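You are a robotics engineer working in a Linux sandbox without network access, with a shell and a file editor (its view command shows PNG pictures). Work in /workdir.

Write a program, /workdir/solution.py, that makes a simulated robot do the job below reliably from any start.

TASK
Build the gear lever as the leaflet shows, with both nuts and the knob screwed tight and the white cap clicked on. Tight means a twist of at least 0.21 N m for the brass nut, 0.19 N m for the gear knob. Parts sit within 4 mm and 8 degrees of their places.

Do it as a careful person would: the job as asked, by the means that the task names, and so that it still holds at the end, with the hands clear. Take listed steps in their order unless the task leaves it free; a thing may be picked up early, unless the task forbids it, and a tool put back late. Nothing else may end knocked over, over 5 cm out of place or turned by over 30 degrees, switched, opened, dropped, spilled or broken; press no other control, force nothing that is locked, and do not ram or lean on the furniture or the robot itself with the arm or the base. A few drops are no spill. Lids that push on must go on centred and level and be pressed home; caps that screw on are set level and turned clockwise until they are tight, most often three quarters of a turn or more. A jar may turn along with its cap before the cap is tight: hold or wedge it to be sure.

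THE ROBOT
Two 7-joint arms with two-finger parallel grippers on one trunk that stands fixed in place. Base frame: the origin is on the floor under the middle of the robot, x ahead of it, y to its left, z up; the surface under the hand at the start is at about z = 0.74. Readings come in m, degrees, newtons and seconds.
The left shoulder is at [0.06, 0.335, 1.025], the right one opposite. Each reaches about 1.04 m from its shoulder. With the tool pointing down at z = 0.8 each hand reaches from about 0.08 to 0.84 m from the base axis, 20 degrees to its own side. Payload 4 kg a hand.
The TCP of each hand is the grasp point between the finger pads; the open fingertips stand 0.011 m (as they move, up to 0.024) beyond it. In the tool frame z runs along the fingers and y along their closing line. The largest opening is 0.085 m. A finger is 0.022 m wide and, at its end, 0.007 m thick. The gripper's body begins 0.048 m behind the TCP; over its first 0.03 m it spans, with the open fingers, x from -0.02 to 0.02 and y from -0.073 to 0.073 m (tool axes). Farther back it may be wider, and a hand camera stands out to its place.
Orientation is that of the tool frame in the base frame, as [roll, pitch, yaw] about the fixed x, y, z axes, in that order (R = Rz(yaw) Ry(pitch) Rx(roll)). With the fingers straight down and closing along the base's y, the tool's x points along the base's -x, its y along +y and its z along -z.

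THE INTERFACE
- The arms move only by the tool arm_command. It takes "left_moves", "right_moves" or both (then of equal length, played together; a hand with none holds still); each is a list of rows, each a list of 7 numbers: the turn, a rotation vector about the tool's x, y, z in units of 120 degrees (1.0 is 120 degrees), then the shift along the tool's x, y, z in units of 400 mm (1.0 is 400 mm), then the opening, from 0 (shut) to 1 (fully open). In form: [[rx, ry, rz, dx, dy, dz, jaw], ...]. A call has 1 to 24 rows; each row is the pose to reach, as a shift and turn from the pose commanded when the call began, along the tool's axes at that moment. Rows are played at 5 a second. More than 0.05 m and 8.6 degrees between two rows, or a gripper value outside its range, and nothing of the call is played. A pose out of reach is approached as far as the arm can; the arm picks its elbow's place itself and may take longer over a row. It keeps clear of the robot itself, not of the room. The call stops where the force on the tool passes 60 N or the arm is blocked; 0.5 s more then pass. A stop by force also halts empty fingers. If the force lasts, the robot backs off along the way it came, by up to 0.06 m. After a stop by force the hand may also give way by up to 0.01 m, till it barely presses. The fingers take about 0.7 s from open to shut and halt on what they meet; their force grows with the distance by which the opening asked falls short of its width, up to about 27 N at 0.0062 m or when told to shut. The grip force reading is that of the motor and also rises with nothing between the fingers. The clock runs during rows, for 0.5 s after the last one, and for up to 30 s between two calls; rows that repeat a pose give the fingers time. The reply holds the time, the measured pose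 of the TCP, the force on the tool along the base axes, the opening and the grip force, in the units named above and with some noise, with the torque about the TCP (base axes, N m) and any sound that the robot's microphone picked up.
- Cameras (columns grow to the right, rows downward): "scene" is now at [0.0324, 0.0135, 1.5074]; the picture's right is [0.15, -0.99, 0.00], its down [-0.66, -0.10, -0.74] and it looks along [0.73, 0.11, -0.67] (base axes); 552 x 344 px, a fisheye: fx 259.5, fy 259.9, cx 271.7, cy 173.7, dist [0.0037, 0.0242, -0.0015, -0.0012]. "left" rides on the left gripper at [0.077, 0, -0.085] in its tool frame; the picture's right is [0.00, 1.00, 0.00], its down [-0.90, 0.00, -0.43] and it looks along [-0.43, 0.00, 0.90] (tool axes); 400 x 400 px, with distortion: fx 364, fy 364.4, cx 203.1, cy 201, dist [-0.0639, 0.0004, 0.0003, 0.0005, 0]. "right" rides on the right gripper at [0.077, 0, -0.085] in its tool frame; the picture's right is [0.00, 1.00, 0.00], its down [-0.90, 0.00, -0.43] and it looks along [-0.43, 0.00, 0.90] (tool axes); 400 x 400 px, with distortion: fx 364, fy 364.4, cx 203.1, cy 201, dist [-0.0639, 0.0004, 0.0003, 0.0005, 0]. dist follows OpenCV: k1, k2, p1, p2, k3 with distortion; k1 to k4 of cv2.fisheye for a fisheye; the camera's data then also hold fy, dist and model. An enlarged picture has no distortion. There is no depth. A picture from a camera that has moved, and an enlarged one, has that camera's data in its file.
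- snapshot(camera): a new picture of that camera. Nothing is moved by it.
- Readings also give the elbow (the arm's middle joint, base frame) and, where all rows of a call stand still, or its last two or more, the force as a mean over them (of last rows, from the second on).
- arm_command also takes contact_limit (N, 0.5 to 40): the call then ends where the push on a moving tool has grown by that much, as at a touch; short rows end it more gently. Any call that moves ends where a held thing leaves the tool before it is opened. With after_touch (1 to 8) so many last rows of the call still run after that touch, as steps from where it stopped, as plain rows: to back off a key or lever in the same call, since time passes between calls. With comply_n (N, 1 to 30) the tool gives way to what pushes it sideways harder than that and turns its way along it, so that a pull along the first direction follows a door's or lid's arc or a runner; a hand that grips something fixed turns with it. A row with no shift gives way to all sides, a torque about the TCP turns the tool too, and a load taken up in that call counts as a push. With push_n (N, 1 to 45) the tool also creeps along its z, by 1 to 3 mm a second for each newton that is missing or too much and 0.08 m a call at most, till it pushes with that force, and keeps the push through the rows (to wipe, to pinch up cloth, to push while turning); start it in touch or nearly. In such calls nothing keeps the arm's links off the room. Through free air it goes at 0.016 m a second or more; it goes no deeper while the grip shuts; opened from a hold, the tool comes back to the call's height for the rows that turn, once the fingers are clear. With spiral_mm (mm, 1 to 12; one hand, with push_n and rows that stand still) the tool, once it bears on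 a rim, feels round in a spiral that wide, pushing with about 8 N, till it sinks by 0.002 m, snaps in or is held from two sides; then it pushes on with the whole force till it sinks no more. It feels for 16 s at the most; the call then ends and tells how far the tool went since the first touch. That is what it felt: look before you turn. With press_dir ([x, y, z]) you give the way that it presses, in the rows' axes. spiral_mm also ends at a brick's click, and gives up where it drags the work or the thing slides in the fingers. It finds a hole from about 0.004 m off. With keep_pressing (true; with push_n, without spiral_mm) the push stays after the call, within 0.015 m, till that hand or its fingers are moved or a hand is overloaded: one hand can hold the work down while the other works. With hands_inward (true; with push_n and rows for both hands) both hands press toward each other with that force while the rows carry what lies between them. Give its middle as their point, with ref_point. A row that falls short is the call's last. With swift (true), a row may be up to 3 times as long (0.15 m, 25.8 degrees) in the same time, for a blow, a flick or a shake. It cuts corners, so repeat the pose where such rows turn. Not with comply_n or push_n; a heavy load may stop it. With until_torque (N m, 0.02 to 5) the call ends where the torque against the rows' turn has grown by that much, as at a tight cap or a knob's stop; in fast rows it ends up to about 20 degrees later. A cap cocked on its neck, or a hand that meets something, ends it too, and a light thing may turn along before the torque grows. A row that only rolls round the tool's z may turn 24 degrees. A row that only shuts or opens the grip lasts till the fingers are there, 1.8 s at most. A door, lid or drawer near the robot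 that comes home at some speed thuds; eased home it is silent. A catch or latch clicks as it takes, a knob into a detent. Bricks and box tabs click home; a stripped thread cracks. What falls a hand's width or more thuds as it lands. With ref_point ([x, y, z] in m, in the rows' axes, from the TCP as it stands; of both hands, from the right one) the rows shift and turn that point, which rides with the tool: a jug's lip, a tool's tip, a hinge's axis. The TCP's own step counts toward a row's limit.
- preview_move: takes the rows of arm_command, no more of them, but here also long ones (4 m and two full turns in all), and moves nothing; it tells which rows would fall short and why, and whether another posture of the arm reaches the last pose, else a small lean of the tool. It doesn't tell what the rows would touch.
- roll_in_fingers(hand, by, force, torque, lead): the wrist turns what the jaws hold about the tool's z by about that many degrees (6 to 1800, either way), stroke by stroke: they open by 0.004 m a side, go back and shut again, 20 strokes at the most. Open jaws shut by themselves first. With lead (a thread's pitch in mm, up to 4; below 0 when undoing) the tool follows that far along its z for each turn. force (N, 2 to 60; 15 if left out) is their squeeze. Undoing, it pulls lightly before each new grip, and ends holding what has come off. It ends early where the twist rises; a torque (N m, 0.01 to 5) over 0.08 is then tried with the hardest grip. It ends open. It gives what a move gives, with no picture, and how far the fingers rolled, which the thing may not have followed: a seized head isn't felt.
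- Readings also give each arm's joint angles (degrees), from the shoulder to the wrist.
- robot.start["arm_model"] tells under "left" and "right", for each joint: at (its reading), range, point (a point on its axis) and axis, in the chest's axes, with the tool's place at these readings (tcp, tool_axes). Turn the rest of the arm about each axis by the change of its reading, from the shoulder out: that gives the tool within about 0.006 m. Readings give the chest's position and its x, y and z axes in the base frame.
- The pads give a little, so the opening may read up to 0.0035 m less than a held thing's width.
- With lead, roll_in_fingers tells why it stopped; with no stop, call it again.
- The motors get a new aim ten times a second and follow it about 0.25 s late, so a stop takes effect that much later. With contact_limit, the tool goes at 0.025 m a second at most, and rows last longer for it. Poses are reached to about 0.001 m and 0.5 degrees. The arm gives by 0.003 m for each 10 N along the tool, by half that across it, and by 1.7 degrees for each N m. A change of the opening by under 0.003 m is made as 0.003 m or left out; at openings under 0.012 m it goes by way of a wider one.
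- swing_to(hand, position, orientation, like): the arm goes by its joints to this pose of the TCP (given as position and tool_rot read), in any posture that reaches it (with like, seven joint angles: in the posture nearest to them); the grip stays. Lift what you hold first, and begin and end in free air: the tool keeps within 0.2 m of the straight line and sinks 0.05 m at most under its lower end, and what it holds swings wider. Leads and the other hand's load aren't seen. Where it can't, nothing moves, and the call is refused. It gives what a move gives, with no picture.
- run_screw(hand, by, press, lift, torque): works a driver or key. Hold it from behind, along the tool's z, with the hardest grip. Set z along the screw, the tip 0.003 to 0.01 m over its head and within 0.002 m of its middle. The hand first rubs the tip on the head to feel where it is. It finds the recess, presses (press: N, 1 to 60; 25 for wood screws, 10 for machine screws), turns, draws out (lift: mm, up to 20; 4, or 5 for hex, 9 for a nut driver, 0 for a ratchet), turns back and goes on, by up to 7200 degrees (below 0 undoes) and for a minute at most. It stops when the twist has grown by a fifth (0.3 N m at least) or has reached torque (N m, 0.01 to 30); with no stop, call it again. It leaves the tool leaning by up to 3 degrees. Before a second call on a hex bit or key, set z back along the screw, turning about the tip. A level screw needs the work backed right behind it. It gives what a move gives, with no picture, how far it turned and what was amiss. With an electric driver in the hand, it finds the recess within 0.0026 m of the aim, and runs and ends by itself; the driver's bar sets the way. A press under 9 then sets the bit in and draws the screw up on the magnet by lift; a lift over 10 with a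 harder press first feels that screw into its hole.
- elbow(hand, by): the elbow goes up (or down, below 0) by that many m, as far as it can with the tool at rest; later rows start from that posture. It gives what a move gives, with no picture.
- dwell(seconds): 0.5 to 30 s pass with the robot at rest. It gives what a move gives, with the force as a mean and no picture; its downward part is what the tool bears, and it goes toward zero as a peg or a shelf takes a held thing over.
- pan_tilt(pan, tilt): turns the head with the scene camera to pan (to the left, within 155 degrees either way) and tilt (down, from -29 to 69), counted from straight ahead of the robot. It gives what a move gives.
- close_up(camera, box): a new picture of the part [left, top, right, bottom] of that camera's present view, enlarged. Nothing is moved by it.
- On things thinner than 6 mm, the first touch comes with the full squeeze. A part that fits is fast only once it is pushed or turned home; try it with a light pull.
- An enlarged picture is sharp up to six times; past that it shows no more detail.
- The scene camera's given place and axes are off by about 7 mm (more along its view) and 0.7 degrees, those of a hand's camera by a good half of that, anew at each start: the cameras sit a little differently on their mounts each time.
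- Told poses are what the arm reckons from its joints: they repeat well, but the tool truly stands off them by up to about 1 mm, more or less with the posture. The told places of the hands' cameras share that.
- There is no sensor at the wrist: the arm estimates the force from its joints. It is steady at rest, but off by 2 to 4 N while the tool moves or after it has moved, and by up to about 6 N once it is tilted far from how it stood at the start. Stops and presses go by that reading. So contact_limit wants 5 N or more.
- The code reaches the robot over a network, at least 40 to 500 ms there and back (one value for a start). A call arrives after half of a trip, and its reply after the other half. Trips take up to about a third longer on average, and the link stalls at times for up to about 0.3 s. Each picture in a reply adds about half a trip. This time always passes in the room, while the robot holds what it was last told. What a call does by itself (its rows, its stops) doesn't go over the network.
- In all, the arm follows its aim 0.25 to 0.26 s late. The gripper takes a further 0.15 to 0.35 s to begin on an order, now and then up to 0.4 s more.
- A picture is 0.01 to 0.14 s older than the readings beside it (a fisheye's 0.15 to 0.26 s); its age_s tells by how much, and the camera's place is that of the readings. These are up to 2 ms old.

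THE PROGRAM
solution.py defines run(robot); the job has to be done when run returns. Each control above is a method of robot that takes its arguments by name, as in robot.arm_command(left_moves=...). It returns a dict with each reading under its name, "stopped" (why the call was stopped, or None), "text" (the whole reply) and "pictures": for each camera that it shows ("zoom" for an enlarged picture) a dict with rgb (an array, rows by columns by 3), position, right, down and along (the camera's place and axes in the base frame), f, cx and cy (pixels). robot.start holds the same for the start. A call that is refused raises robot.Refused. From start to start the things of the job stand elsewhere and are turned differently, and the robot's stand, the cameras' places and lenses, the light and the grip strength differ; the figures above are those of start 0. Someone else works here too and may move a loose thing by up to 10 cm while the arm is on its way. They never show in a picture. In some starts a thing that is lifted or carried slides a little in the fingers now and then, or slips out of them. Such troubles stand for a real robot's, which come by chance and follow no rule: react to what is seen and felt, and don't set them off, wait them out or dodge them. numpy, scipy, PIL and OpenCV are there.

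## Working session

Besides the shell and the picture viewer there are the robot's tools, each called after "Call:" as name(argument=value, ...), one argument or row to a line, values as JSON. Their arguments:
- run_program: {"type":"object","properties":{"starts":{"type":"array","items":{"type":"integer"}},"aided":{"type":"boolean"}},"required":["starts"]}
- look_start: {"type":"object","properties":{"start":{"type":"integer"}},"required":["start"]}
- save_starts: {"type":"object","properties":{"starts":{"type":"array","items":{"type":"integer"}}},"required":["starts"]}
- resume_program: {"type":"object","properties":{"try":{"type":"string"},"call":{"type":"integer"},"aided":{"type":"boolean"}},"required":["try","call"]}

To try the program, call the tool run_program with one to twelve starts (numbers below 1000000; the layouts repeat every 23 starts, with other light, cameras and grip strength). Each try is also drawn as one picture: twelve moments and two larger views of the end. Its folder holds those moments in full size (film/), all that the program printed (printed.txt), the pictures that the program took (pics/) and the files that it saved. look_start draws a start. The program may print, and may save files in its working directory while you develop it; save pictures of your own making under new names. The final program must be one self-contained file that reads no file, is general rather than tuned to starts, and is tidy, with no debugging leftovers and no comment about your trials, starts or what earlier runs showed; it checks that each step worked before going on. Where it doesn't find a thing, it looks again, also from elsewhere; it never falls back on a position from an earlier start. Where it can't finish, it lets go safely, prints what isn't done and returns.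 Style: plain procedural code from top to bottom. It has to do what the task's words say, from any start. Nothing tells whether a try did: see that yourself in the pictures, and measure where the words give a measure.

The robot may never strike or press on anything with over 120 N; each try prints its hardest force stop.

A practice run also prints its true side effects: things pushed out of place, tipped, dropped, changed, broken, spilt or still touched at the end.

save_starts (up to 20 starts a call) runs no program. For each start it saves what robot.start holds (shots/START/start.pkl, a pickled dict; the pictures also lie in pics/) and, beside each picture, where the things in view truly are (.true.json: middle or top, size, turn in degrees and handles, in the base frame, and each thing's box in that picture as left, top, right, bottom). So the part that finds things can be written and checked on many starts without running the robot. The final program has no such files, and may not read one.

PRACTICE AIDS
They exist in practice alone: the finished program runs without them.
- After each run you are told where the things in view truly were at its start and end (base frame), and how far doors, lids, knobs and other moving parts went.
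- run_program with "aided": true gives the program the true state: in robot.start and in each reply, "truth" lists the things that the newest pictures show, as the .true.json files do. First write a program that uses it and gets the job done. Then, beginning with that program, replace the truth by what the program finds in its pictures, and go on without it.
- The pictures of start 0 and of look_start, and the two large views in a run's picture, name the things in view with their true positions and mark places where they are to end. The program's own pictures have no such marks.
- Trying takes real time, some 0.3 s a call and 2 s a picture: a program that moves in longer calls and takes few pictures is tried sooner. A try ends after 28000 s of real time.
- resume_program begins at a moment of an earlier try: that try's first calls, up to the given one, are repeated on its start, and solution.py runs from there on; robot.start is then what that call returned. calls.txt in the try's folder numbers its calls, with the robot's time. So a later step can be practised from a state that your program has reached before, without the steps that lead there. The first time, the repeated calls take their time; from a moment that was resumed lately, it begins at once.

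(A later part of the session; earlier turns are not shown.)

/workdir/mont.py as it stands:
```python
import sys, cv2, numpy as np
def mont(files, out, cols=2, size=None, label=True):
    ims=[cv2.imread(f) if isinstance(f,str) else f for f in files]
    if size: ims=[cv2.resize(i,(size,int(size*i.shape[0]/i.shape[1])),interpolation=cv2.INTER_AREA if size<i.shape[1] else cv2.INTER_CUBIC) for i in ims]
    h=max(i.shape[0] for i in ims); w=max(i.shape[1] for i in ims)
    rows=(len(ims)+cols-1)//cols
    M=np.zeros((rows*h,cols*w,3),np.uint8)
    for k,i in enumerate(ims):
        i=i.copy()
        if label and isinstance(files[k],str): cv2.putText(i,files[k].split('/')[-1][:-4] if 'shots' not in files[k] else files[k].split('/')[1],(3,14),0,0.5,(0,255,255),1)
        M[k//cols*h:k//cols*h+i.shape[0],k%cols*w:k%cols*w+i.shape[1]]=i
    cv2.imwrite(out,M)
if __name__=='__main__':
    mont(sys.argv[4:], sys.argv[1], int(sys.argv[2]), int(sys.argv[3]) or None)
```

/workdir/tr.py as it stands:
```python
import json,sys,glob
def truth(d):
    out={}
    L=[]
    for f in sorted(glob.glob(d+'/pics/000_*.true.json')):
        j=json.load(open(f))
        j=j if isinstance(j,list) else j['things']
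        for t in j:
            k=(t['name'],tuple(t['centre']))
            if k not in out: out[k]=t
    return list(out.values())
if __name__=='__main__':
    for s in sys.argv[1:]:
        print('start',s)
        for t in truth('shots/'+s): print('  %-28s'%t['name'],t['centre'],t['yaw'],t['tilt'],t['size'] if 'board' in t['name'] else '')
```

View /tmp/m.png

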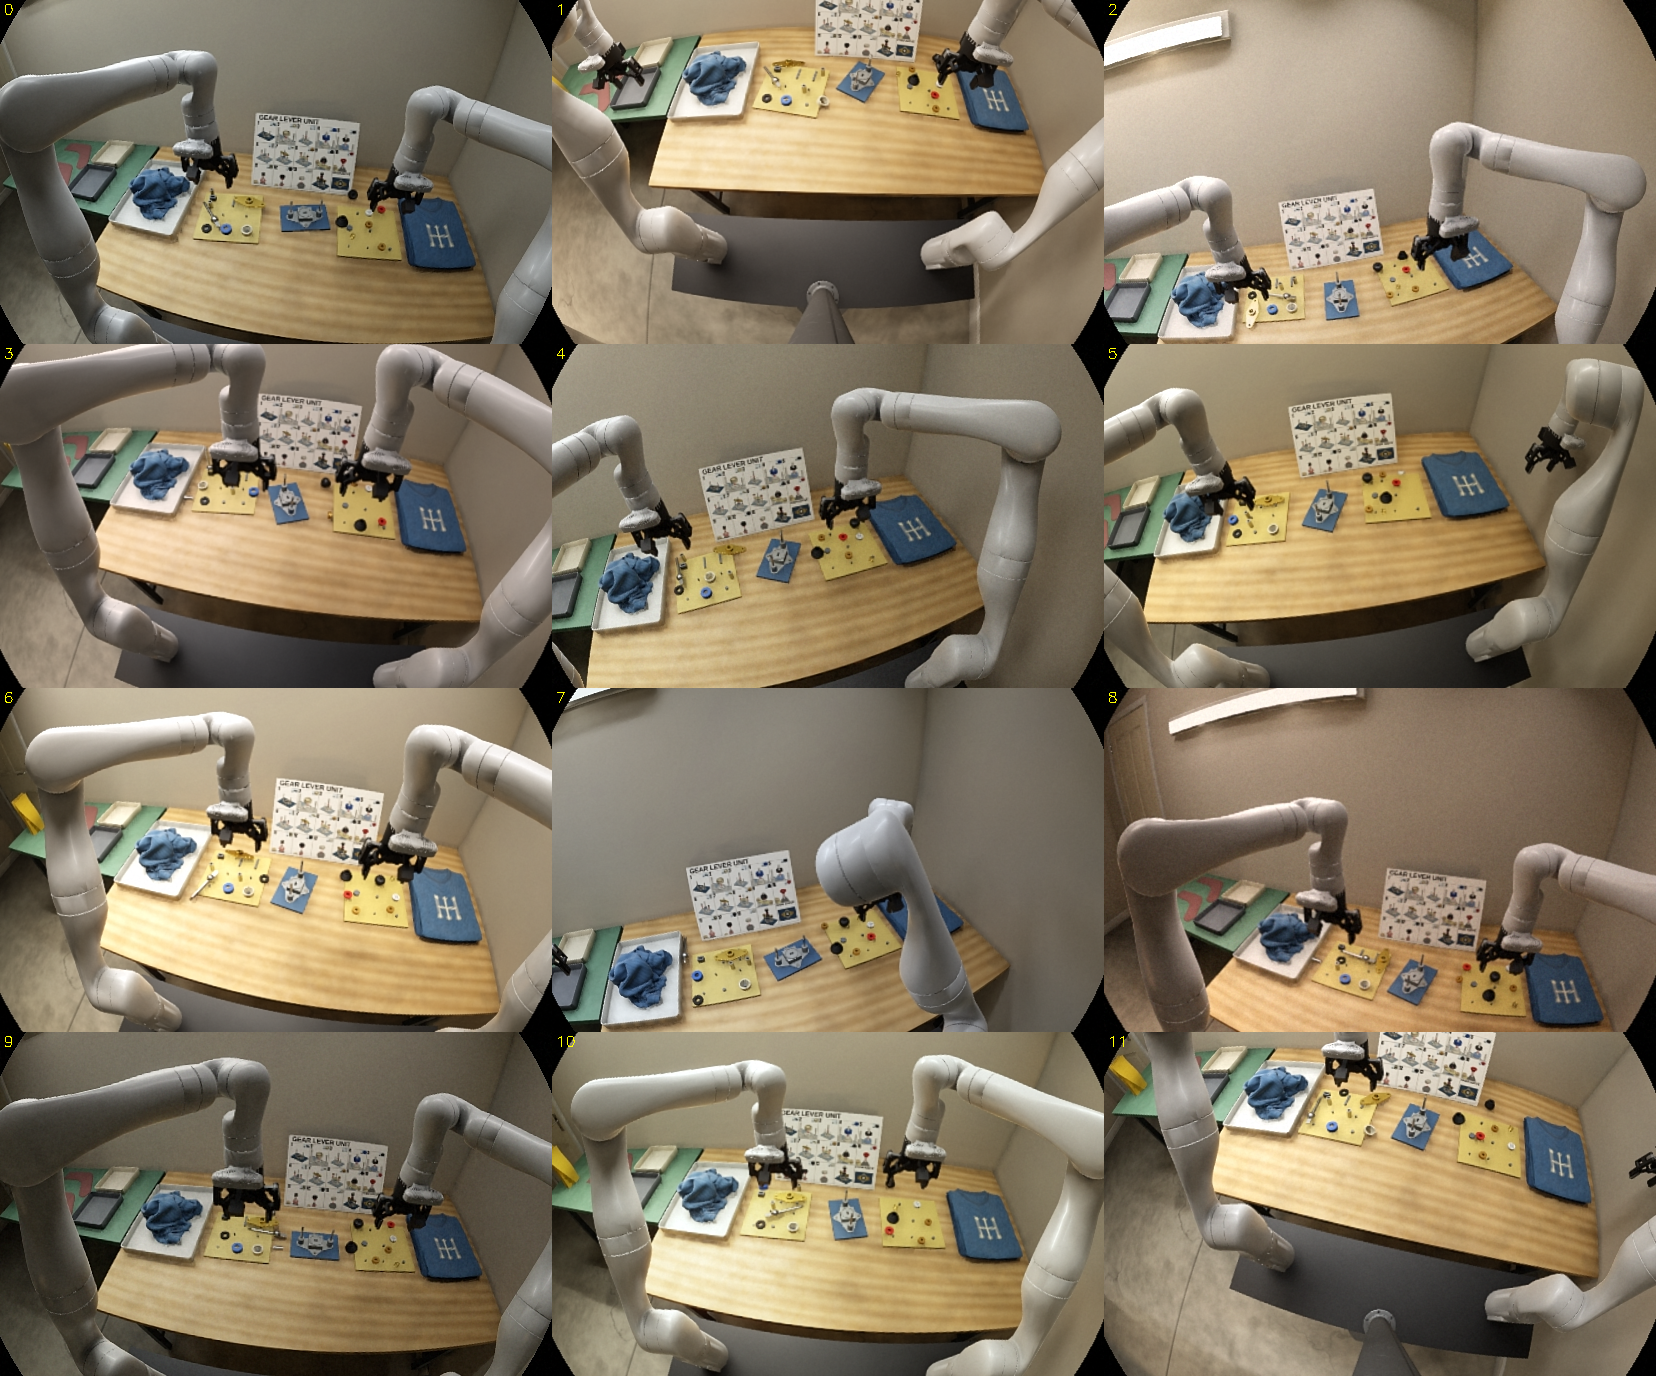

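```bash
cd /workdir && sed -i "s/t\['yaw'\],t\['tilt'\]/t.get('yaw'),t.get('tilt')/" tr.py && python3 tr.py 1 2 3 4 5 6 7 8 9 10 11; python3 - <<'EOF'
import pickle
for s in range(12):
    d=pickle.load(open(f'/workdir/shots/{s}/start.pkl','rb'))
    print(s,d['left_position'],d['left_tool_rot'],d['right_position'],d['right_tool_rot'],d['chest position'],d['head pan, tilt'], d['left_joint angles'], d['right_joint angles'])
print({k:v for k,v in d['pictures']['left'].items() if k!='rgb'})
EOF
```

```text
start 1
  lever housing                [0.691, -0.127, 0.792] -31.0 0 
  gear lever                   [0.698, 0.217, 0.761] 125.0 97 
  cream ball seat              [0.575, 0.017, 0.756] 20.0 25 
  blue ball seat               [0.577, 0.146, 0.759] -101.0 0 
  rubber cushion               [0.591, 0.22, 0.754] -101.0 0 
  cover plate                  [0.777, 0.159, 0.756] 97.0 16 
  cover spacer                 [0.623, 0.086, 0.768] 151.0 0 
  lever boot                   [0.705, -0.335, 0.766] -102.0 0 
  reverse collar               [0.634, -0.408, 0.758] 154.0 0 
  collar spring                [0.731, -0.275, 0.759] -155.0 0 
  brass nut                    [0.57, -0.4, 0.757] -140.0 0 
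  brass nut                    [0.765, -0.338, 0.757] -27.0 0 
  gear knob                    [0.854, -0.471, 0.76] 3.0 149 
  gate cap                     [0.699, -0.444, 0.755] -100.0 0 
  blue work t-shirt            [0.704, 0.457, 0.788] None None 
  second yellow parts board    [0.662, -0.388, 0.751] -94.0 0 [0.24, 0.23, 0.022]
start 2
  lever housing                [0.678, -0.061, 0.792] 175.0 0 
  gear lever                   [0.732, 0.174, 0.762] 158.0 95 
  cream ball seat              [0.663, 0.123, 0.759] -94.0 0 
  blue ball seat               [0.668, 0.198, 0.759] -94.0 0 
  rubber cushion               [0.756, 0.286, 0.754] -150.0 0 
  cover plate                  [0.663, 0.278, 0.763] 169.0 6 
  cover spacer                 [0.774, 0.161, 0.768] -27.0 0 
  cover spacer                 [0.796, 0.103, 0.768] -175.0 0 
  lever boot                   [0.83, -0.367, 0.764] 47.0 25 
  reverse collar               [0.741, -0.349, 0.758] -161.0 0 
  collar spring                [0.665, -0.286, 0.759] 12.0 0 
  brass nut                    [0.637, -0.243, 0.757] 33.0 0 
  brass nut                    [0.633, -0.345, 0.757] -90.0 0 
  gear knob                    [0.784, -0.24, 0.77] 151.0 0 
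  gate cap                     [0.739, -0.411, 0.755] -52.0 0 
  first yellow parts board     [0.738, 0.194, 0.755] -94.0 0 [0.24, 0.23, 0.03]
start 3
  lever housing                [0.645, 0.041, 0.792] -159.0 0 
  gear lever                   [0.74, 0.369, 0.826] -85.0 0 
  cream ball seat              [0.665, 0.381, 0.759] 74.0 0 
  blue ball seat               [0.665, 0.174, 0.759] 28.0 0 
  rubber cushion               [0.596, 0.351, 0.754] -85.0 0 
  cover plate                  [0.745, 0.271, 0.765] -4.0 15 
  cover spacer                 [0.652, 0.252, 0.768] 175.0 0 
  lever boot                   [0.577, -0.235, 0.766] 47.0 0 
  reverse collar               [0.603, -0.32, 0.758] -125.0 0 
  collar spring                [0.752, -0.325, 0.759] -3.0 0 
  brass nut                    [0.606, -0.12, 0.754] 0.0 90 
  brass nut                    [0.782, -0.222, 0.752] -29.0 42 
  gear knob                    [0.761, -0.099, 0.76] -85.0 66 
  gate cap                     [0.768, -0.281, 0.755] -141.0 0 
  second yellow parts board    [0.658, -0.255, 0.751] -90.0 0 [0.24, 0.23, 0.022]
  first yellow parts board     [0.672, 0.283, 0.755] -85.0 0 [0.24, 0.23, 0.03]
start 4
  lever housing                [0.629, -0.05, 0.792] 151.0 0 
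  gear lever                   [0.664, 0.339, 0.761] 105.0 96 
  cream ball seat              [0.605, 0.212, 0.759] -160.0 0 
  blue ball seat               [0.544, 0.229, 0.759] -85.0 0 
  rubber cushion               [0.58, 0.338, 0.754] -128.0 0 
  cover plate                  [0.722, 0.13, 0.76] 84.0 10 
  cover spacer                 [0.592, 0.132, 0.768] 120.0 0 
  cover spacer                 [0.718, 0.321, 0.768] 146.0 0 
  lever boot                   [0.611, -0.191, 0.766] -148.0 0 
  reverse collar               [0.652, -0.306, 0.758] 170.0 0 
  collar spring                [0.521, -0.368, 0.759] -67.0 0 
  brass nut                    [0.564, -0.296, 0.757] -49.0 0 
  brass nut                    [0.676, -0.227, 0.757] -177.0 0 
  gear knob                    [0.702, -0.374, 0.77] -34.0 0 
  gate cap                     [0.64, -0.37, 0.755] 87.0 0 
  second yellow parts board    [0.608, -0.305, 0.751] -90.0 0 [0.24, 0.23, 0.022]
start 5
  lever housing                [0.634, 0.072, 0.792] -24.0 0 
  gear lever                   [0.718, 0.414, 0.826] -93.0 0 
  cream ball seat              [0.566, 0.267, 0.759] -93.0 0 
  blue ball seat               [0.638, 0.442, 0.759] -75.0 0 
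  rubber cushion               [0.573, 0.417, 0.754] -93.0 0 
  cover plate                  [0.708, 0.297, 0.766] -93.0 0 
  cover spacer                 [0.601, 0.36, 0.768] 49.0 0 
  cover spacer                 [0.645, 0.377, 0.768] -77.0 0 
  lever boot                   [0.64, -0.158, 0.766] -134.0 0 
  reverse collar               [0.706, -0.212, 0.758] -7.0 0 
  brass nut                    [0.597, -0.086, 0.757] 61.0 0 
  gear knob                    [0.744, -0.103, 0.77] 42.0 0 
  first yellow parts board     [0.64, 0.338, 0.755] -93.0 0 [0.24, 0.23, 0.03]
  folded work t-shirt          [0.687, -0.494, 0.769] -89.0 0 
  folded work t-shirt          [0.704, -0.489, 0.749] -91.0 0 
start 6
  lever housing                [0.599, 0.049, 0.792] -12.0 0 
  gear lever                   [0.535, 0.375, 0.761] -114.0 97 
  cream ball seat              [0.543, 0.207, 0.759] -90.0 0 
  blue ball seat               [0.543, 0.282, 0.759] -90.0 0 
  rubber cushion               [0.617, 0.167, 0.754] -76.0 0 
  cover plate                  [0.719, 0.292, 0.763] 78.0 23 
  cover spacer                 [0.595, 0.252, 0.768] 179.0 0 
  cover spacer                 [0.621, 0.373, 0.768] -92.0 0 
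  lever boot                   [0.69, -0.135, 0.766] 42.0 0 
  reverse collar               [0.598, -0.142, 0.758] 81.0 0 
  collar spring                [0.712, -0.326, 0.759] -125.0 0 
  brass nut                    [0.537, -0.173, 0.757] -89.0 0 
  brass nut                    [0.561, -0.303, 0.757] -119.0 0 
  gear knob                    [0.68, -0.266, 0.77] 35.0 0 
  gate cap                     [0.621, -0.332, 0.755] -89.0 0 
  first yellow parts board     [0.613, 0.282, 0.755] -90.0 0 [0.24, 0.23, 0.03]
start 7
  lever housing                [0.602, -0.124, 0.792] 103.0 0 
  gear lever                   [0.757, 0.282, 0.752] 31.0 95 
  cream ball seat              [0.534, 0.061, 0.759] -92.0 0 
  blue ball seat               [0.611, 0.229, 0.759] -16.0 0 
  rubber cushion               [0.514, 0.233, 0.754] -77.0 0 
  cover plate                  [0.675, 0.094, 0.766] -92.0 0 
  cover spacer                 [0.622, 0.032, 0.768] -150.0 0 
  cover spacer                 [0.62, 0.094, 0.768] -144.0 0 
  lever boot                   [0.583, -0.29, 0.766] 85.0 0 
  reverse collar               [0.581, -0.433, 0.758] -87.0 0 
  collar spring                [0.691, -0.436, 0.759] -175.0 0 
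  brass nut                    [0.704, -0.288, 0.757] -126.0 0 
  brass nut                    [0.54, -0.35, 0.757] 101.0 0 
  gear knob                    [0.686, -0.365, 0.77] -90.0 0 
  gate cap                     [0.643, -0.464, 0.755] -57.0 0 
  second yellow parts board    [0.608, -0.405, 0.751] -90.0 0 [0.24, 0.23, 0.022]
start 8
  lever housing                [0.644, 0.043, 0.792] -17.0 0 
  gear lever                   [0.697, 0.275, 0.764] 172.0 92 
  cream ball seat              [0.573, 0.207, 0.759] -94.0 0 
  blue ball seat               [0.578, 0.282, 0.759] -94.0 0 
  rubber cushion               [0.664, 0.33, 0.754] 93.0 0 
  cover plate                  [0.708, 0.174, 0.762] 179.0 10 
  cover spacer                 [0.621, 0.328, 0.768] 81.0 0 
  cover spacer                 [0.637, 0.425, 0.748] 177.0 90 
  lever boot                   [0.616, -0.235, 0.766] -167.0 0 
  reverse collar               [0.736, -0.15, 0.758] 89.0 0 
  collar spring                [0.583, -0.33, 0.759] -90.0 0 
  brass nut                    [0.678, -0.125, 0.752] 93.0 41 
  brass nut                    [0.657, -0.332, 0.757] 176.0 0 
  gear knob                    [0.696, -0.258, 0.77] -45.0 0 
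  gate cap                     [0.758, -0.328, 0.755] -92.0 0 
  second yellow parts board    [0.658, -0.255, 0.751] -90.0 0 [0.24, 0.23, 0.022]
start 9
  lever housing                [0.642, -0.086, 0.792] -90.0 0 
  gear lever                   [0.679, 0.096, 0.756] -7.0 90 
  cream ball seat              [0.588, 0.12, 0.759] -90.0 0 
  blue ball seat               [0.588, 0.195, 0.759] -90.0 0 
  rubber cushion               [0.644, 0.255, 0.754] -91.0 0 
  cover plate                  [0.727, 0.122, 0.766] -89.0 0 
  cover spacer                 [0.802, 0.085, 0.748] 91.0 90 
  cover spacer                 [0.615, 0.048, 0.748] -179.0 90 
  lever boot                   [0.639, -0.222, 0.763] -160.0 18 
  reverse collar               [0.766, -0.411, 0.758] -170.0 0 
  collar spring                [0.566, -0.394, 0.759] 143.0 0 
  brass nut                    [0.582, -0.312, 0.757] -31.0 0 
  brass nut                    [0.634, -0.373, 0.757] -78.0 0 
  gear knob                    [0.75, -0.261, 0.77] 102.0 0 
  gate cap                     [0.694, -0.407, 0.755] -153.0 0 
  second yellow parts board    [0.658, -0.355, 0.751] -90.0 0 [0.24, 0.23, 0.022]
start 10
  lever housing                [0.609, -0.025, 0.792] -168.0 0 
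  gear lever                   [0.606, 0.209, 0.762] 29.0 95 
  cream ball seat              [0.536, 0.164, 0.759] -90.0 0 
  blue ball seat               [0.727, 0.325, 0.756] -95.0 26 
  rubber cushion               [0.538, 0.287, 0.754] 10.0 0 
  cover plate                  [0.676, 0.202, 0.766] -90.0 0 
  cover spacer                 [0.624, 0.257, 0.768] 59.0 0 
  cover spacer                 [0.732, 0.175, 0.758] -104.0 0 
  lever boot                   [0.619, -0.198, 0.766] -89.0 0 
  reverse collar               [0.555, -0.178, 0.758] -76.0 0 
  collar spring                [0.671, -0.211, 0.759] 101.0 0 
  brass nut                    [0.611, -0.337, 0.757] -57.0 0 
  brass nut                    [0.525, -0.298, 0.757] -28.0 0 
  gear knob                    [0.801, -0.2, 0.76] 112.0 150 
  gate cap                     [0.698, -0.304, 0.755] -28.0 0 
  first yellow parts board     [0.606, 0.24, 0.755] -90.0 0 [0.24, 0.23, 0.03]
start 11
  lever housing                [0.606, 0.023, 0.792] -12.0 0 
  gear lever                   [0.588, 0.399, 0.762] 92.0 95 
  cream ball seat              [0.535, 0.178, 0.755] 156.0 23 
  blue ball seat               [0.523, 0.308, 0.759] -92.0 0 
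  rubber cushion               [0.7, 0.321, 0.754] 46.0 0 
  cover plate                  [0.694, 0.192, 0.761] -48.0 10 
  cover spacer                 [0.587, 0.263, 0.768] -61.0 0 
  cover spacer                 [0.634, 0.356, 0.768] 147.0 0 
  lever boot                   [0.677, -0.122, 0.763] -79.0 19 
  reverse collar               [0.615, -0.208, 0.758] 47.0 0 
  brass nut                    [0.536, -0.221, 0.757] 162.0 0 
  brass nut                    [0.673, -0.267, 0.757] 1.0 0 
  gear knob                    [0.795, -0.248, 0.76] 12.0 180 
  gate cap                     [0.613, -0.335, 0.755] -90.0 0 
  first yellow parts board     [0.593, 0.305, 0.755] -93.0 0 [0.24, 0.23, 0.03]
  folded work t-shirt          [0.637, -0.544, 0.769] -89.0 0 
0 [0.4833, 0.2482, 1.0478] [180.0, 0.0, -180.0] [0.4925, -0.2295, 1.0137] [180.0, 0.1, 180.0] [0.0001, -0.0001, 1.0247] [8.7, 42.2] [-4.6, 18.8, -21.6, 84.9, 7.0, 77.6, 162.5] [-24.9, 32.8, -62.7, 86.5, 29.4, 78.6, 140.2]
1 [0.4608, 0.5839, 1.0297] [-180.0, 0.0, -179.9] [0.4375, -0.3234, 1.0473] [-179.9, 0.0, 179.8] [0.0, 0.0, 1.0248] [0.8, 67.7] [-12.4, 25.0, 31.3, 80.3, -13.0, 78.3, -136.1] [-51.9, 38.2, -92.4, 93.5, 38.2, 88.8, 137.6]
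2 [0.5085, 0.1902, 1.0193] [-180.0, 0.0, -180.0] [0.4512, -0.3031, 1.0854] [-180.0, 0.0, -179.9] [0.0001, -0.0001, 1.0248] [-16.0, 24.2] [-5.6, 27.7, -36.4, 80.9, 16.4, 76.8, 148.6] [-46.3, 31.3, -83.7, 85.3, 31.2, 90.8, 144.2]
3 [0.4396, 0.1345, 1.0489] [-179.9, 0.2, 180.0] [0.4374, -0.1419, 1.0707] [180.0, 0.0, -180.0] [-0.0, -0.0, 1.0251] [9.0, 54.2] [1.0, 20.5, -37.4, 85.4, 12.6, 78.2, 140.9] [-2.2, 19.8, -40.8, 82.8, 12.9, 82.1, 141.3]
4 [0.4955, 0.223, 1.0547] [-180.0, 0.0, -179.9] [0.4885, -0.2389, 1.0227] [180.0, 0.1, 179.9] [0.0002, -0.0001, 1.0249] [-17.7, 43.5] [-2.2, 21.2, -23.4, 80.6, 8.4, 80.0, 158.7] [-26.3, 30.9, -61.8, 86.4, 27.5, 79.0, 142.6]
5 [0.4623, 0.2857, 1.0149] [-180.0, 0.0, -180.0] [0.4532, -0.5939, 1.0359] [-180.0, 0.0, -180.0] [0.0001, -0.0, 1.025] [-9.1, 53.1] [-39.4, 31.1, -71.6, 93.3, 30.2, 77.7, 143.7] [-9.3, 25.7, 39.2, 80.0, -16.2, 79.9, -131.6]
6 [0.505, 0.2013, 1.0224] [-180.0, 0.0, -179.9] [0.4305, -0.162, 1.0697] [180.0, 0.0, 180.0] [0.0002, -0.0001, 1.0248] [11.7, 46.7] [-14.1, 30.1, -49.6, 81.6, 23.0, 78.7, 143.9] [-7.3, 18.1, -43.5, 85.7, 12.5, 81.2, 143.3]
7 [0.4672, 0.575, 1.0543] [180.0, 0.0, -179.9] [0.4916, -0.3716, 0.992] [-180.0, 0.1, 180.0] [0.0001, -0.0, 1.0248] [-20.4, 33.0] [-7.6, 25.2, 37.6, 76.8, -15.2, 83.0, -135.6] [41.1, 35.6, 77.5, 94.2, -35.4, 79.3, -138.9]
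8 [0.4822, 0.2505, 1.0731] [-180.0, 0.0, -180.0] [0.512, -0.1822, 1.0169] [-180.0, -0.1, 179.9] [-0.0001, 0.0001, 1.025] [15.3, 26.9] [-6.2, 18.1, -23.6, 81.3, 7.2, 82.0, 162.7] [-9.5, 31.1, -46.2, 79.8, 22.3, 78.4, 143.0]
9 [0.4464, 0.1119, 1.0808] [180.0, 0.0, -179.9] [0.4795, -0.2553, 1.0528] [179.9, 0.0, 180.0] [-0.0002, -0.0, 1.0247] [7.3, 43.8] [11.7, 20.3, -26.2, 77.4, 8.9, 84.3, 142.5] [-33.6, 33.7, -74.8, 84.3, 32.4, 86.4, 139.4]
10 [0.5114, 0.1843, 0.9993] [180.0, 0.0, -180.0] [0.5164, -0.1688, 1.0395] [180.0, 0.0, 180.0] [-0.0001, -0.0001, 1.0248] [6.4, 49.2] [-12.6, 33.6, -51.6, 82.3, 26.5, 76.8, 139.6] [-6.5, 31.1, -45.0, 74.9, 21.6, 82.6, 143.0]
11 [0.5051, 0.2012, 0.9927] [180.0, 0.0, -179.9] [0.4164, -0.6424, 1.0468] [-180.0, 0.0, 179.9] [-0.0002, -0.0002, 1.0246] [13.8, 68.8] [-15.5, 32.6, -52.0, 85.3, 26.1, 74.8, 141.0] [-29.4, 23.2, 18.6, 77.7, -7.3, 80.2, -132.3]
{'position': array([0.4277, 0.2007, 1.0776]), 'right': array([-0.0027,  1.    , -0.0027]), 'down': array([0.9025, 0.0036, 0.4309]), 'along': array([ 0.4309, -0.0013, -0.9025]), 'f': 364.0, 'cx': 203.1, 'cy': 201.0, 'fy': 364.4, 'dist': array([-0.0639,  0.0004,  0.0003,  0.0005,  0.    ]), 'model': 'radial', 'age_s': 0.096}
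```

```bash
cd /workdir && cat > dev.py <<'EOF'
import numpy as np, cv2, time
from scipy.spatial.transform import Rotation as Rot
S={}
def init(robot):
    S['robot']=robot; S['r']=robot.start; S['jaw']={'left':1.0,'right':1.0}
def pose(h):
    r=S['r']; return np.array(r[h+'_position']), Rot.from_euler('xyz',r[h+'_tool_rot'],degrees=True).as_matrix()
def call(name,**k):
    t=time.time(); r=getattr(S['robot'],name)(**k)
    if 'left_position' in r: S['r']=r
    print('CALL',name,'%.1fs'%(time.time()-t),list(r.get('pictures',{})),r.get('stopped'),flush=True)
    return r
def down(yaw,tilt=0):
    # yaw: azimuth of tool x (camera side); tilt>0: fingers point toward the camera side (camera above)
    return (Rot.from_euler('z',yaw,degrees=True)*Rot.from_euler('y',-tilt,degrees=True)*Rot.from_euler('x',180,degrees=True)).as_matrix()
def move(h,p,R=None,jaw=None,step=0.04,hold=1,**k):
    if jaw is not None: S['jaw'][h]=jaw
    while True:
        p0,R0=pose(h)
        R1=R0 if R is None else R
        rv=Rot.from_matrix(R0.T@R1).as_rotvec(degrees=True); d=R0.T@(np.array(p)-p0)
        n=max(1,int(np.ceil(max(np.linalg.norm(d)/step,np.linalg.norm(rv)/8))))
        m=min(n,24-hold)
        rows=[list(rv*i/n/120)+list(d*i/n/0.4)+[S['jaw'][h]] for i in range(1,m+1)]
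        rows+=[rows[-1]]*hold
        r=call('arm_command',**{h+'_moves':rows},**k)
        if m==n or r['stopped']: return r
def zoom(cam,pic,P,size):
    d=np.array(P)-pic['position']; z=d@pic['along']; x=d@pic['right']/z; y=d@pic['down']/z
    k=1-0.0639*(x*x+y*y)
    u=pic['cx']+pic['f']*x*k; v=pic['cy']+pic['f']*y*k; s=pic['f']*size/z/2
    return call('close_up',camera=cam,box=[int(max(0,u-s)),int(max(0,v-s)),int(min(400,u+s)),int(min(400,v+s))])
def campose(target,dist,R):
    along=R@np.array([-0.4305,0,0.9026]); c=np.array(target)-along*dist
    return c-R@np.array([0.077,0,-0.085])
EOF
cat > solution.py <<'EOF'
import sys, os
sys.path.insert(0,'/workdir')
from dev import *
def run(robot):
    init(robot); print(os.getcwd())
    T={}
    for t in robot.start['truth']: T.setdefault(t['name'],[]).append(t)
    for h,names in (('left',['cream ball seat','blue ball seat','rubber cushion','gear lever','cover spacer','cover plate']),('right',['lever housing','lever boot','collar spring','brass nut','reverse collar','gate cap','gear knob'])):
        for n in names:
            t=T[n][0]; s=max(t['size'])*1.3
            R=down(180,0)
            p=campose(t['centre'],0.22 if s>0.1 else 0.19,R)
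            r=move(h,p,R)
            print(n, r['text'])
            pic=r['pictures'].get(h) or call('snapshot',camera=h)['pictures'][h]
            zoom(h,pic,t['centre'],s)
        move(h,robot.start[h+'_position'],down(180))
EOF
```

```text
(no output)
```

Call:
run_program(
  starts=[0],
  aided=true,
)

```text
start 0: the program ran to its end; ended at 28 s after 41 calls; force stops 0; side effects: none; picture: runs/003_start0/film.png
truly, at the start (base frame, m): lever housing middle [0.644, -0.009, 0.792], turned -79.0 degrees; gear lever middle [0.592, 0.34, 0.762], turned 132.0 degrees; cream ball seat middle [0.543, 0.189, 0.759], turned -84.0 degrees; blue ball seat middle [0.535, 0.263, 0.759], turned -84.0 degrees; rubber cushion middle [0.527, 0.338, 0.754], turned -84.0 degrees; cover plate middle [0.677, 0.21, 0.766], turned -97.0 degrees; cover spacer middle [0.63, 0.354, 0.768], turned 50.0 degrees; cover spacer middle [0.693, 0.368, 0.768], turned 169.0 degrees; lever boot middle [0.636, -0.151, 0.766], turned 83.0 degrees; reverse collar middle [0.712, -0.314, 0.758], turned -172.0 degrees; collar spring middle [0.573, -0.189, 0.759], turned 138.0 degrees; brass nut middle [0.537, -0.297, 0.757], turned -144.0 degrees; brass nut middle [0.633, -0.255, 0.757], turned 77.0 degrees; gear knob middle [0.779, -0.2, 0.761], turned -86.0 degrees; gate cap middle [0.694, -0.262, 0.755], turned -62.0 degrees; second yellow parts board middle [0.608, -0.255, 0.751], turned -90.0 degrees
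truly, at the end (base frame, m): lever housing middle [0.644, -0.009, 0.792], turned -79.0 degrees; gear lever middle [0.592, 0.34, 0.762], turned 132.0 degrees; cream ball seat middle [0.543, 0.189, 0.759], turned -84.0 degrees; blue ball seat middle [0.535, 0.263, 0.759], turned -84.0 degrees; rubber cushion middle [0.527, 0.338, 0.754], turned -84.0 degrees; cover plate middle [0.677, 0.21, 0.766], turned -97.0 degrees; lever boot middle [0.636, -0.151, 0.766], turned 83.0 degrees; reverse collar middle [0.712, -0.314, 0.758], turned -172.0 degrees; collar spring middle [0.573, -0.189, 0.759], turned 138.0 degrees; brass nut middle [0.537, -0.297, 0.757], turned -144.0 degrees; brass nut middle [0.633, -0.255, 0.757], turned 77.0 degrees; gear knob middle [0.779, -0.2, 0.761], turned -86.0 degrees; gate cap middle [0.694, -0.262, 0.755], turned -62.0 degrees; second yellow parts board middle [0.608, -0.255, 0.751], turned -90.0 degrees; first yellow parts board middle [0.604, 0.271, 0.755], turned -84.0 degrees; folded work t-shirt middle [0.637, -0.544, 0.769], turned -89.0 degrees
nt angles: [-10.9, 20.1, -31.0, 84.6, 10.5, 78.2, 159.2]
left_elbow: [0.198, 0.3629, 1.4209]
right_position: [0.7078, -0.314, 0.8443]
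right_tool_rot: [179.8, -0.2, -180.0]
right_contact_force: [0.0, -0.4, 0.5]
right_torque: [-0.13, -0.12, -0.09]
right_width: 0.0853
right_gripper_force: 0.2
right_joint angles: [-14.9, 64.6, -48.9, 51.1, 43.6, 79.0, 158.3]
right_elbow: [0.4231, -0.435, 1.2101]
right joints allow a turn about the tool's z of: [360.0, -20.0]
chest position: [0.0001, -0.0001, 1.0247]
chest axes: [[1.0, 0.0, 0.0], [0.0, 1.0, 0.0], [0.0, 0.0, 1.0]]
head pan, tilt: [8.7, 42.2]
CALL snapshot 0.9s ['right'] None
CALL close_up 0.6s ['zoom'] None
CALL arm_command 1.2s [] None
gate cap time_s: 22.6
left_position: [0.4838, 0.2478, 1.0479]
left_tool_rot: [180.0, 0.0, -179.9]
left_contact_force: [0.6, 1.2, 1.7]
left_torque: [0.11, 0.06, -0.04]
left_width: 0.0853
left_gripper_force: 0.0
left_joint angles: [-10.9, 20.2, -31.0, 84.6, 10.5, 78.2, 159.2]
left_elbow: [0.198, 0.3629, 1.4209]
right_position: [0.6891, -0.262, 0.8411]
right_tool_rot: [-179.7, 0.1, 180.0]
right_contact_force: [-0.3, -0.3, -0.5]
right_torque: [-0.03, -0.27, 0.1]
right_width: 0.0853
right_gripper_force: 0.0
right_joint angles: [-11.5, 62.6, -48.3, 56.8, 43.4, 76.1, 151.4]
right_elbow: [0.4221, -0.4112, 1.223]
right joints allow a turn about the tool's z of: [360.0, -30.0]
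chest position: [0.0001, -0.0001, 1.0247]
chest axes: [[1.0, 0.0, 0.0], [0.0, 1.0, 0.0], [0.0, 0.0, 1.0]]
head pan, tilt: [8.7, 42.2]
CALL snapshot 1.2s ['right'] None
CALL close_up 0.5s ['zoom'] None
CALL arm_command 2.1s [] None
gear knob time_s: 24.8
left_position: [0.4838, 0.2477, 1.0481]
left_tool_rot: [180.0, 0.0, -180.0]
left_contact_force: [0.0, 1.2, 1.4]
left_torque: [0.19, 0.06, -0.01]
left_width: 0.0853
left_gripper_force: 0.0
left_joint angles: [-10.9, 20.1, -31.0, 84.6, 10.5, 78.2, 159.2]
left_elbow: [0.198, 0.3629, 1.4209]
right_position: [0.7724, -0.2006, 0.8472]
right_tool_rot: [180.0, 0.2, -179.9]
right_contact_force: [0.0, -2.2, 0.4]
right_torque: [0.14, -0.08, 0.05]
right_width: 0.0853
right_gripper_force: 0.0
right_joint angles: [10.1, 80.0, -44.3, 1.1, 44.2, 99.0, 169.2]
right_elbow: [0.468, -0.2639, 1.1019]
right joints allow a turn about the tool's z of: [330.0, 0.0]
chest position: [0.0001, -0.0001, 1.0247]
chest axes: [[1.0, 0.0, 0.0], [0.0, 1.0, 0.0], [0.0, 0.0, 1.0]]
head pan, tilt: [8.7, 42.2]
CALL snapshot 0.8s ['right'] None
CALL close_up 0.7s ['zoom'] None
CALL arm_command 3.0s [] None
```

```bash
cd /workdir; grep CALL runs/002*/printed.txt; head -30 runs/002*/printed.txt; ls runs/002*/pics
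```

```text
grep: runs/002*/printed.txt: No such file or directory
head: cannot open 'runs/002*/printed.txt' for reading: No such file or directory
ls: cannot access 'runs/002*/pics': No such file or directory
```

```bash
cd /workdir && ls runs; grep CALL runs/003*/printed.txt | tr '\n' ';'; head -3 runs/003*/printed.txt; ls runs/003*/pics | tr '\n' ' '; python3 mont.py /tmp/m.png 3 0 $(ls runs/003*/pics/*zoom.png | head -6);  python3 mont.py /tmp/m2.png 4 0 $(ls runs/003*/pics/*zoom.png | tail -7)
```

```text
001_start0
003_start0
CALL arm_command 2.1s [] None;CALL snapshot 0.9s ['left'] None;CALL close_up 0.6s ['zoom'] None;CALL arm_command 1.2s [] None;CALL snapshot 0.8s ['left'] None;CALL close_up 0.6s ['zoom'] None;CALL arm_command 1.2s [] None;CALL snapshot 0.8s ['left'] None;CALL close_up 0.5s ['zoom'] None;CALL arm_command 1.0s [] None;CALL snapshot 1.1s ['left'] None;CALL close_up 0.5s ['zoom'] None;CALL arm_command 1.0s [] None;CALL snapshot 0.7s ['left'] None;CALL close_up 0.6s ['zoom'] None;CALL arm_command 1.4s [] None;CALL snapshot 0.8s ['left'] None;CALL close_up 0.6s ['zoom'] None;CALL arm_command 1.9s [] None;CALL arm_command 2.9s [] None;CALL snapshot 0.9s ['right'] None;CALL close_up 0.6s ['zoom'] None;CALL arm_command 1.6s [] None;CALL snapshot 0.8s ['right'] None;CALL close_up 0.6s ['zoom'] None;CALL arm_command 1.2s [] None;CALL snapshot 1.2s ['right'] None;CALL close_up 0.6s ['zoom'] None;CALL arm_command 1.6s [] None;CALL snapshot 0.9s ['right'] None;CALL close_up 0.7s ['zoom'] None;CALL arm_command 1.7s [] None;CALL snapshot 0.9s ['right'] None;CALL close_up 0.6s ['zoom'] None;CALL arm_command 1.2s [] None;CALL snapshot 1.2s ['right'] None;CALL close_up 0.5s ['zoom'] None;CALL arm_command 2.1s [] None;CALL snapshot 0.8s ['right'] None;CALL close_up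 0.7s ['zoom'] None;CALL arm_command 3.0s [] None;/workdir/runs/003_start0
CALL arm_command 2.1s [] None
cream ball seat time_s: 2.0
000_left.json 000_left.png 000_right.json 000_right.png 000_scene.json 000_scene.png 002_left.json 002_left.png 003_zoom.json 003_zoom.png 005_left.json 005_left.png 006_zoom.json 006_zoom.png 008_left.json 008_left.png 009_zoom.json 009_zoom.png 012_left.json 012_left.png 013_zoom.json 013_zoom.png 015_left.json 015_left.png 016_zoom.json 016_zoom.png 018_left.json 018_left.png 019_zoom.json 019_zoom.png 023_right.json 023_right.png 024_zoom.json 024_zoom.png 026_right.json 026_right.png 027_zoom.json 027_zoom.png 030_right.json 030_right.png 031_zoom.json 031_zoom.png 033_right.json 033_right.png 034_zoom.json 034_zoom.png 036_right.json 036_right.png 037_zoom.json 037_zoom.png 040_right.json 040_right.png 041_zoom.json 041_zoom.png 043_right.json 043_right.png 044_zoom.json 044_zoom.png 
```

View /tmp/m.png

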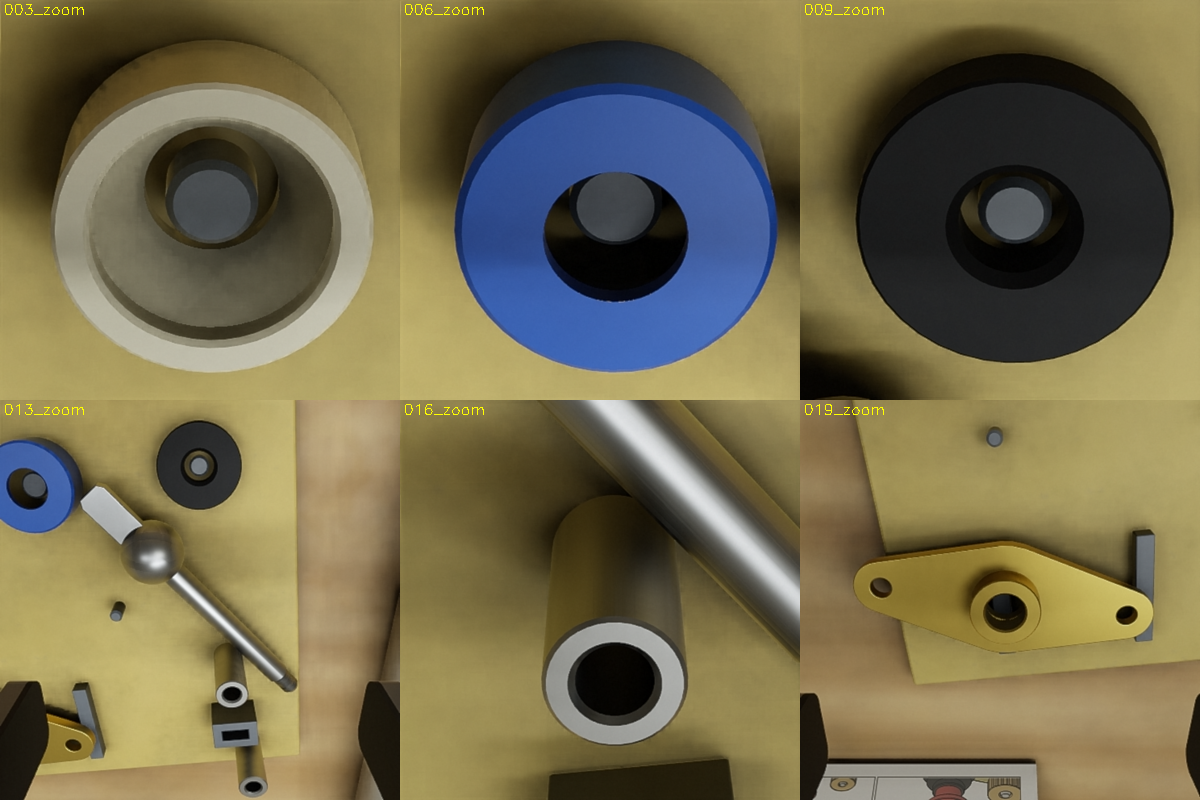

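View /tmp/m2.png

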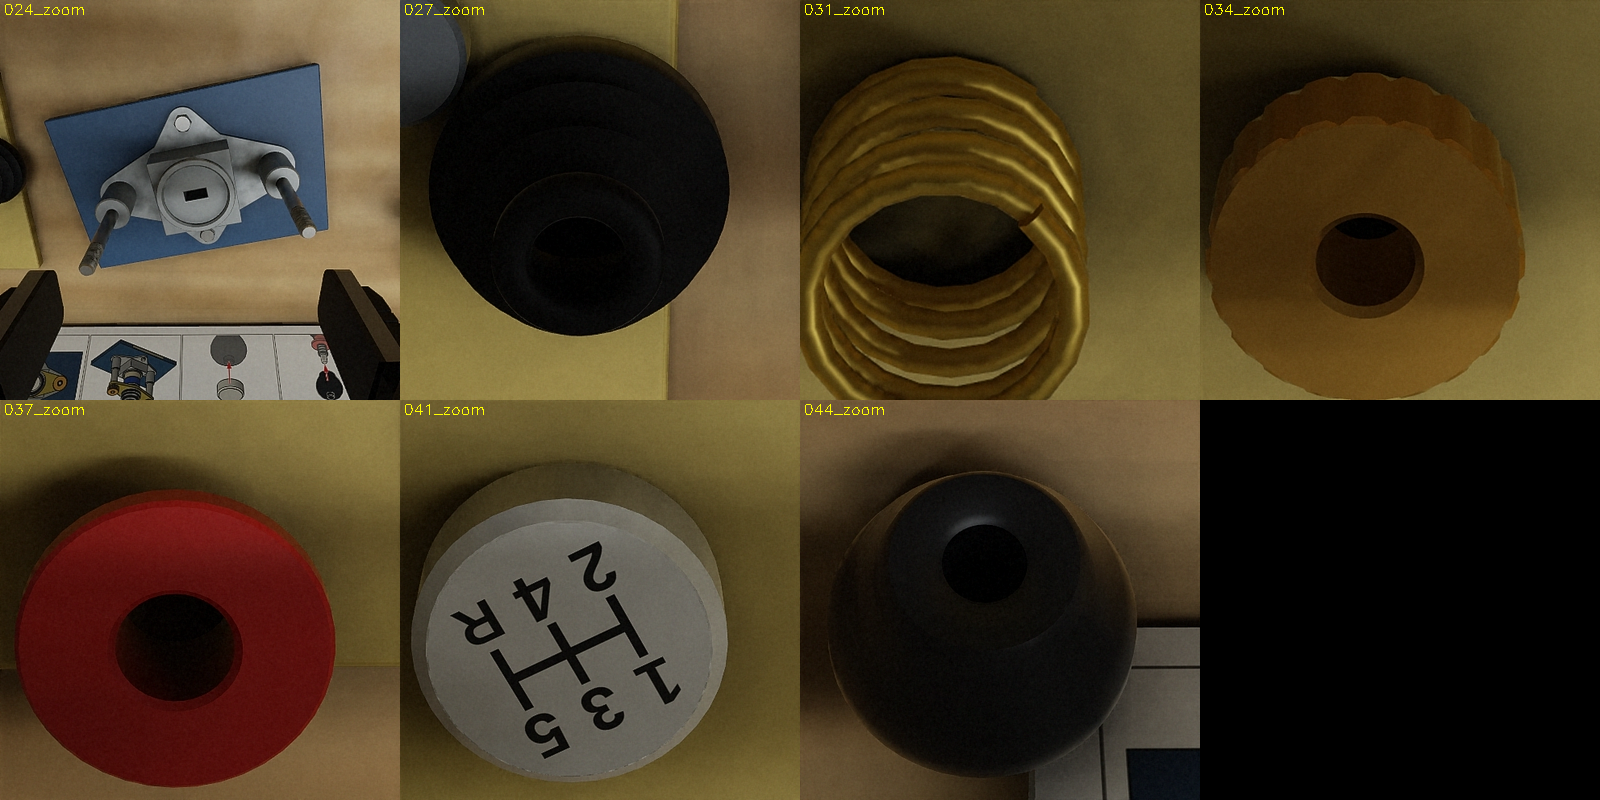

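```bash
cd /workdir && cat >> dev.py <<'EOF'
def truths(r):
    T={}
    for t in r.get('truth',[]): T.setdefault(t['name'],[]).append(t)
    return T
def snap(h):
    r=call('snapshot',camera=h); return r['pictures'][h], truths(r)
def jaw(h,w,**k):
    S['jaw'][h]=min(1,w/0.085)
    return call('arm_command',**{h+'_moves':[[0,0,0,0,0,0,S['jaw'][h]]]},**k)
def eul(R): return [float(x) for x in Rot.from_matrix(R).as_euler('xyz',degrees=True)]
def swing(h,p,R,**k):
    return call('swing_to',hand=h,position=[float(x) for x in p],orientation=eul(R),**k)
def st(h):
    r=S['r']; return '%s %s F%s w%.4f g%.1f q%s'%(r[h+'_position'],r[h+'_tool_rot'],r[h+'_contact_force'],r[h+'_width'],r[h+'_gripper_force'],r[h+'_joint angles'])
EOF
cat > solution.py <<'EOF'
import sys, os
sys.path.insert(0,'/workdir')
from dev import *
def run(robot):
    init(robot)
    T=truths(robot.start)
    for h,o,sg,names in (('left','right',1,['cream ball seat','blue ball seat','rubber cushion','cover spacer','cover plate','gear lever']),('right','left',-1,['lever boot','collar spring','brass nut','reverse collar','gate cap','gear knob'])):
        P=np.array([0.45,0.03*sg,1.0])
        Rv=down(-90*sg,-19.5)
        print(st(h)); print(st(o))
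        move(h,[0.45,0.3*sg,1.0],down(180))
        move(h,[0.55,0.27*sg,1.0],down(135*-sg))
        pic,T2=snap(h); T.update(T2)
        move(h,[0.55,0.27*sg,1.0],down(90*-sg))
        r=swing(o,campose(P,0.25,Rv),Rv); print(st(o))
        pic,_=snap(o)
        for n in names:
            t=T[n][0]; c=np.array(t['centre']); top=t['foot_top_z'][1]
            yaw=-90*sg if n!='cover plate' else t['yaw']
            z=max(t['foot_top_z'][0]+0.026,top+0.012) if n!='gear lever' else top-0.005
            if n=='gear knob': z=top-0.005
            if n=='cover spacer': z=top+0.01
            g=np.array([c[0],c[1],z]); w=t['size'][1] if n not in('gear lever','cover plate') else 0.03
            move(h,[c[0],c[1],1.0],down(yaw),jaw=(w+0.016)/0.085)
            move(h,g,step=0.03); jaw(h,0.0); print(n,t,g,st(h))
            p0,R0=pose(h)
            move(h,[c[0],c[1],1.02])
            for tilt,dy in ((45,0),(90,0)):
                R=down(-90*sg,tilt)
                off=z-c[2]
                move(h,P-R[:,2]*off,R); print(st(h))
                zoom(o,pic,P,max(t['size'])*1.4)
                if tilt==45:
                    R=R@Rot.from_euler('z',80*sg,degrees=True).as_matrix()
                    move(h,P-R[:,2]*off,R); print(st(h))
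                    zoom(o,pic,P,max(t['size'])*1.4)
            move(h,[c[0],c[1],1.02],R0); move(h,p0+[0,0,0.0005],step=0.03); jaw(h,w+0.016); move(h,[c[0],c[1],1.0])
        if h=='left':
            R=down(-90*sg,45)
            for roll in (0,90):
                R2=R@Rot.from_euler('z',roll,degrees=True).as_matrix()
                move(h,P+R[:,2]*0.06+[0,0.05,-0.05],R2); print(st(h))
                for w in (0.085,0.04,0.015):
                    jaw(h,w); zoom(o,pic,P,0.25)
        move(h,[0.45,0.3*sg,1.05],down(-90*sg),jaw=1)
        swing(h,robot.start[h+'_position'],down(180),like=robot.start[h+'_joint angles'])
        swing(o,robot.start[o+'_position'],down(180),like=robot.start[o+'_joint angles'])
EOF
```

```text
(no output)
```

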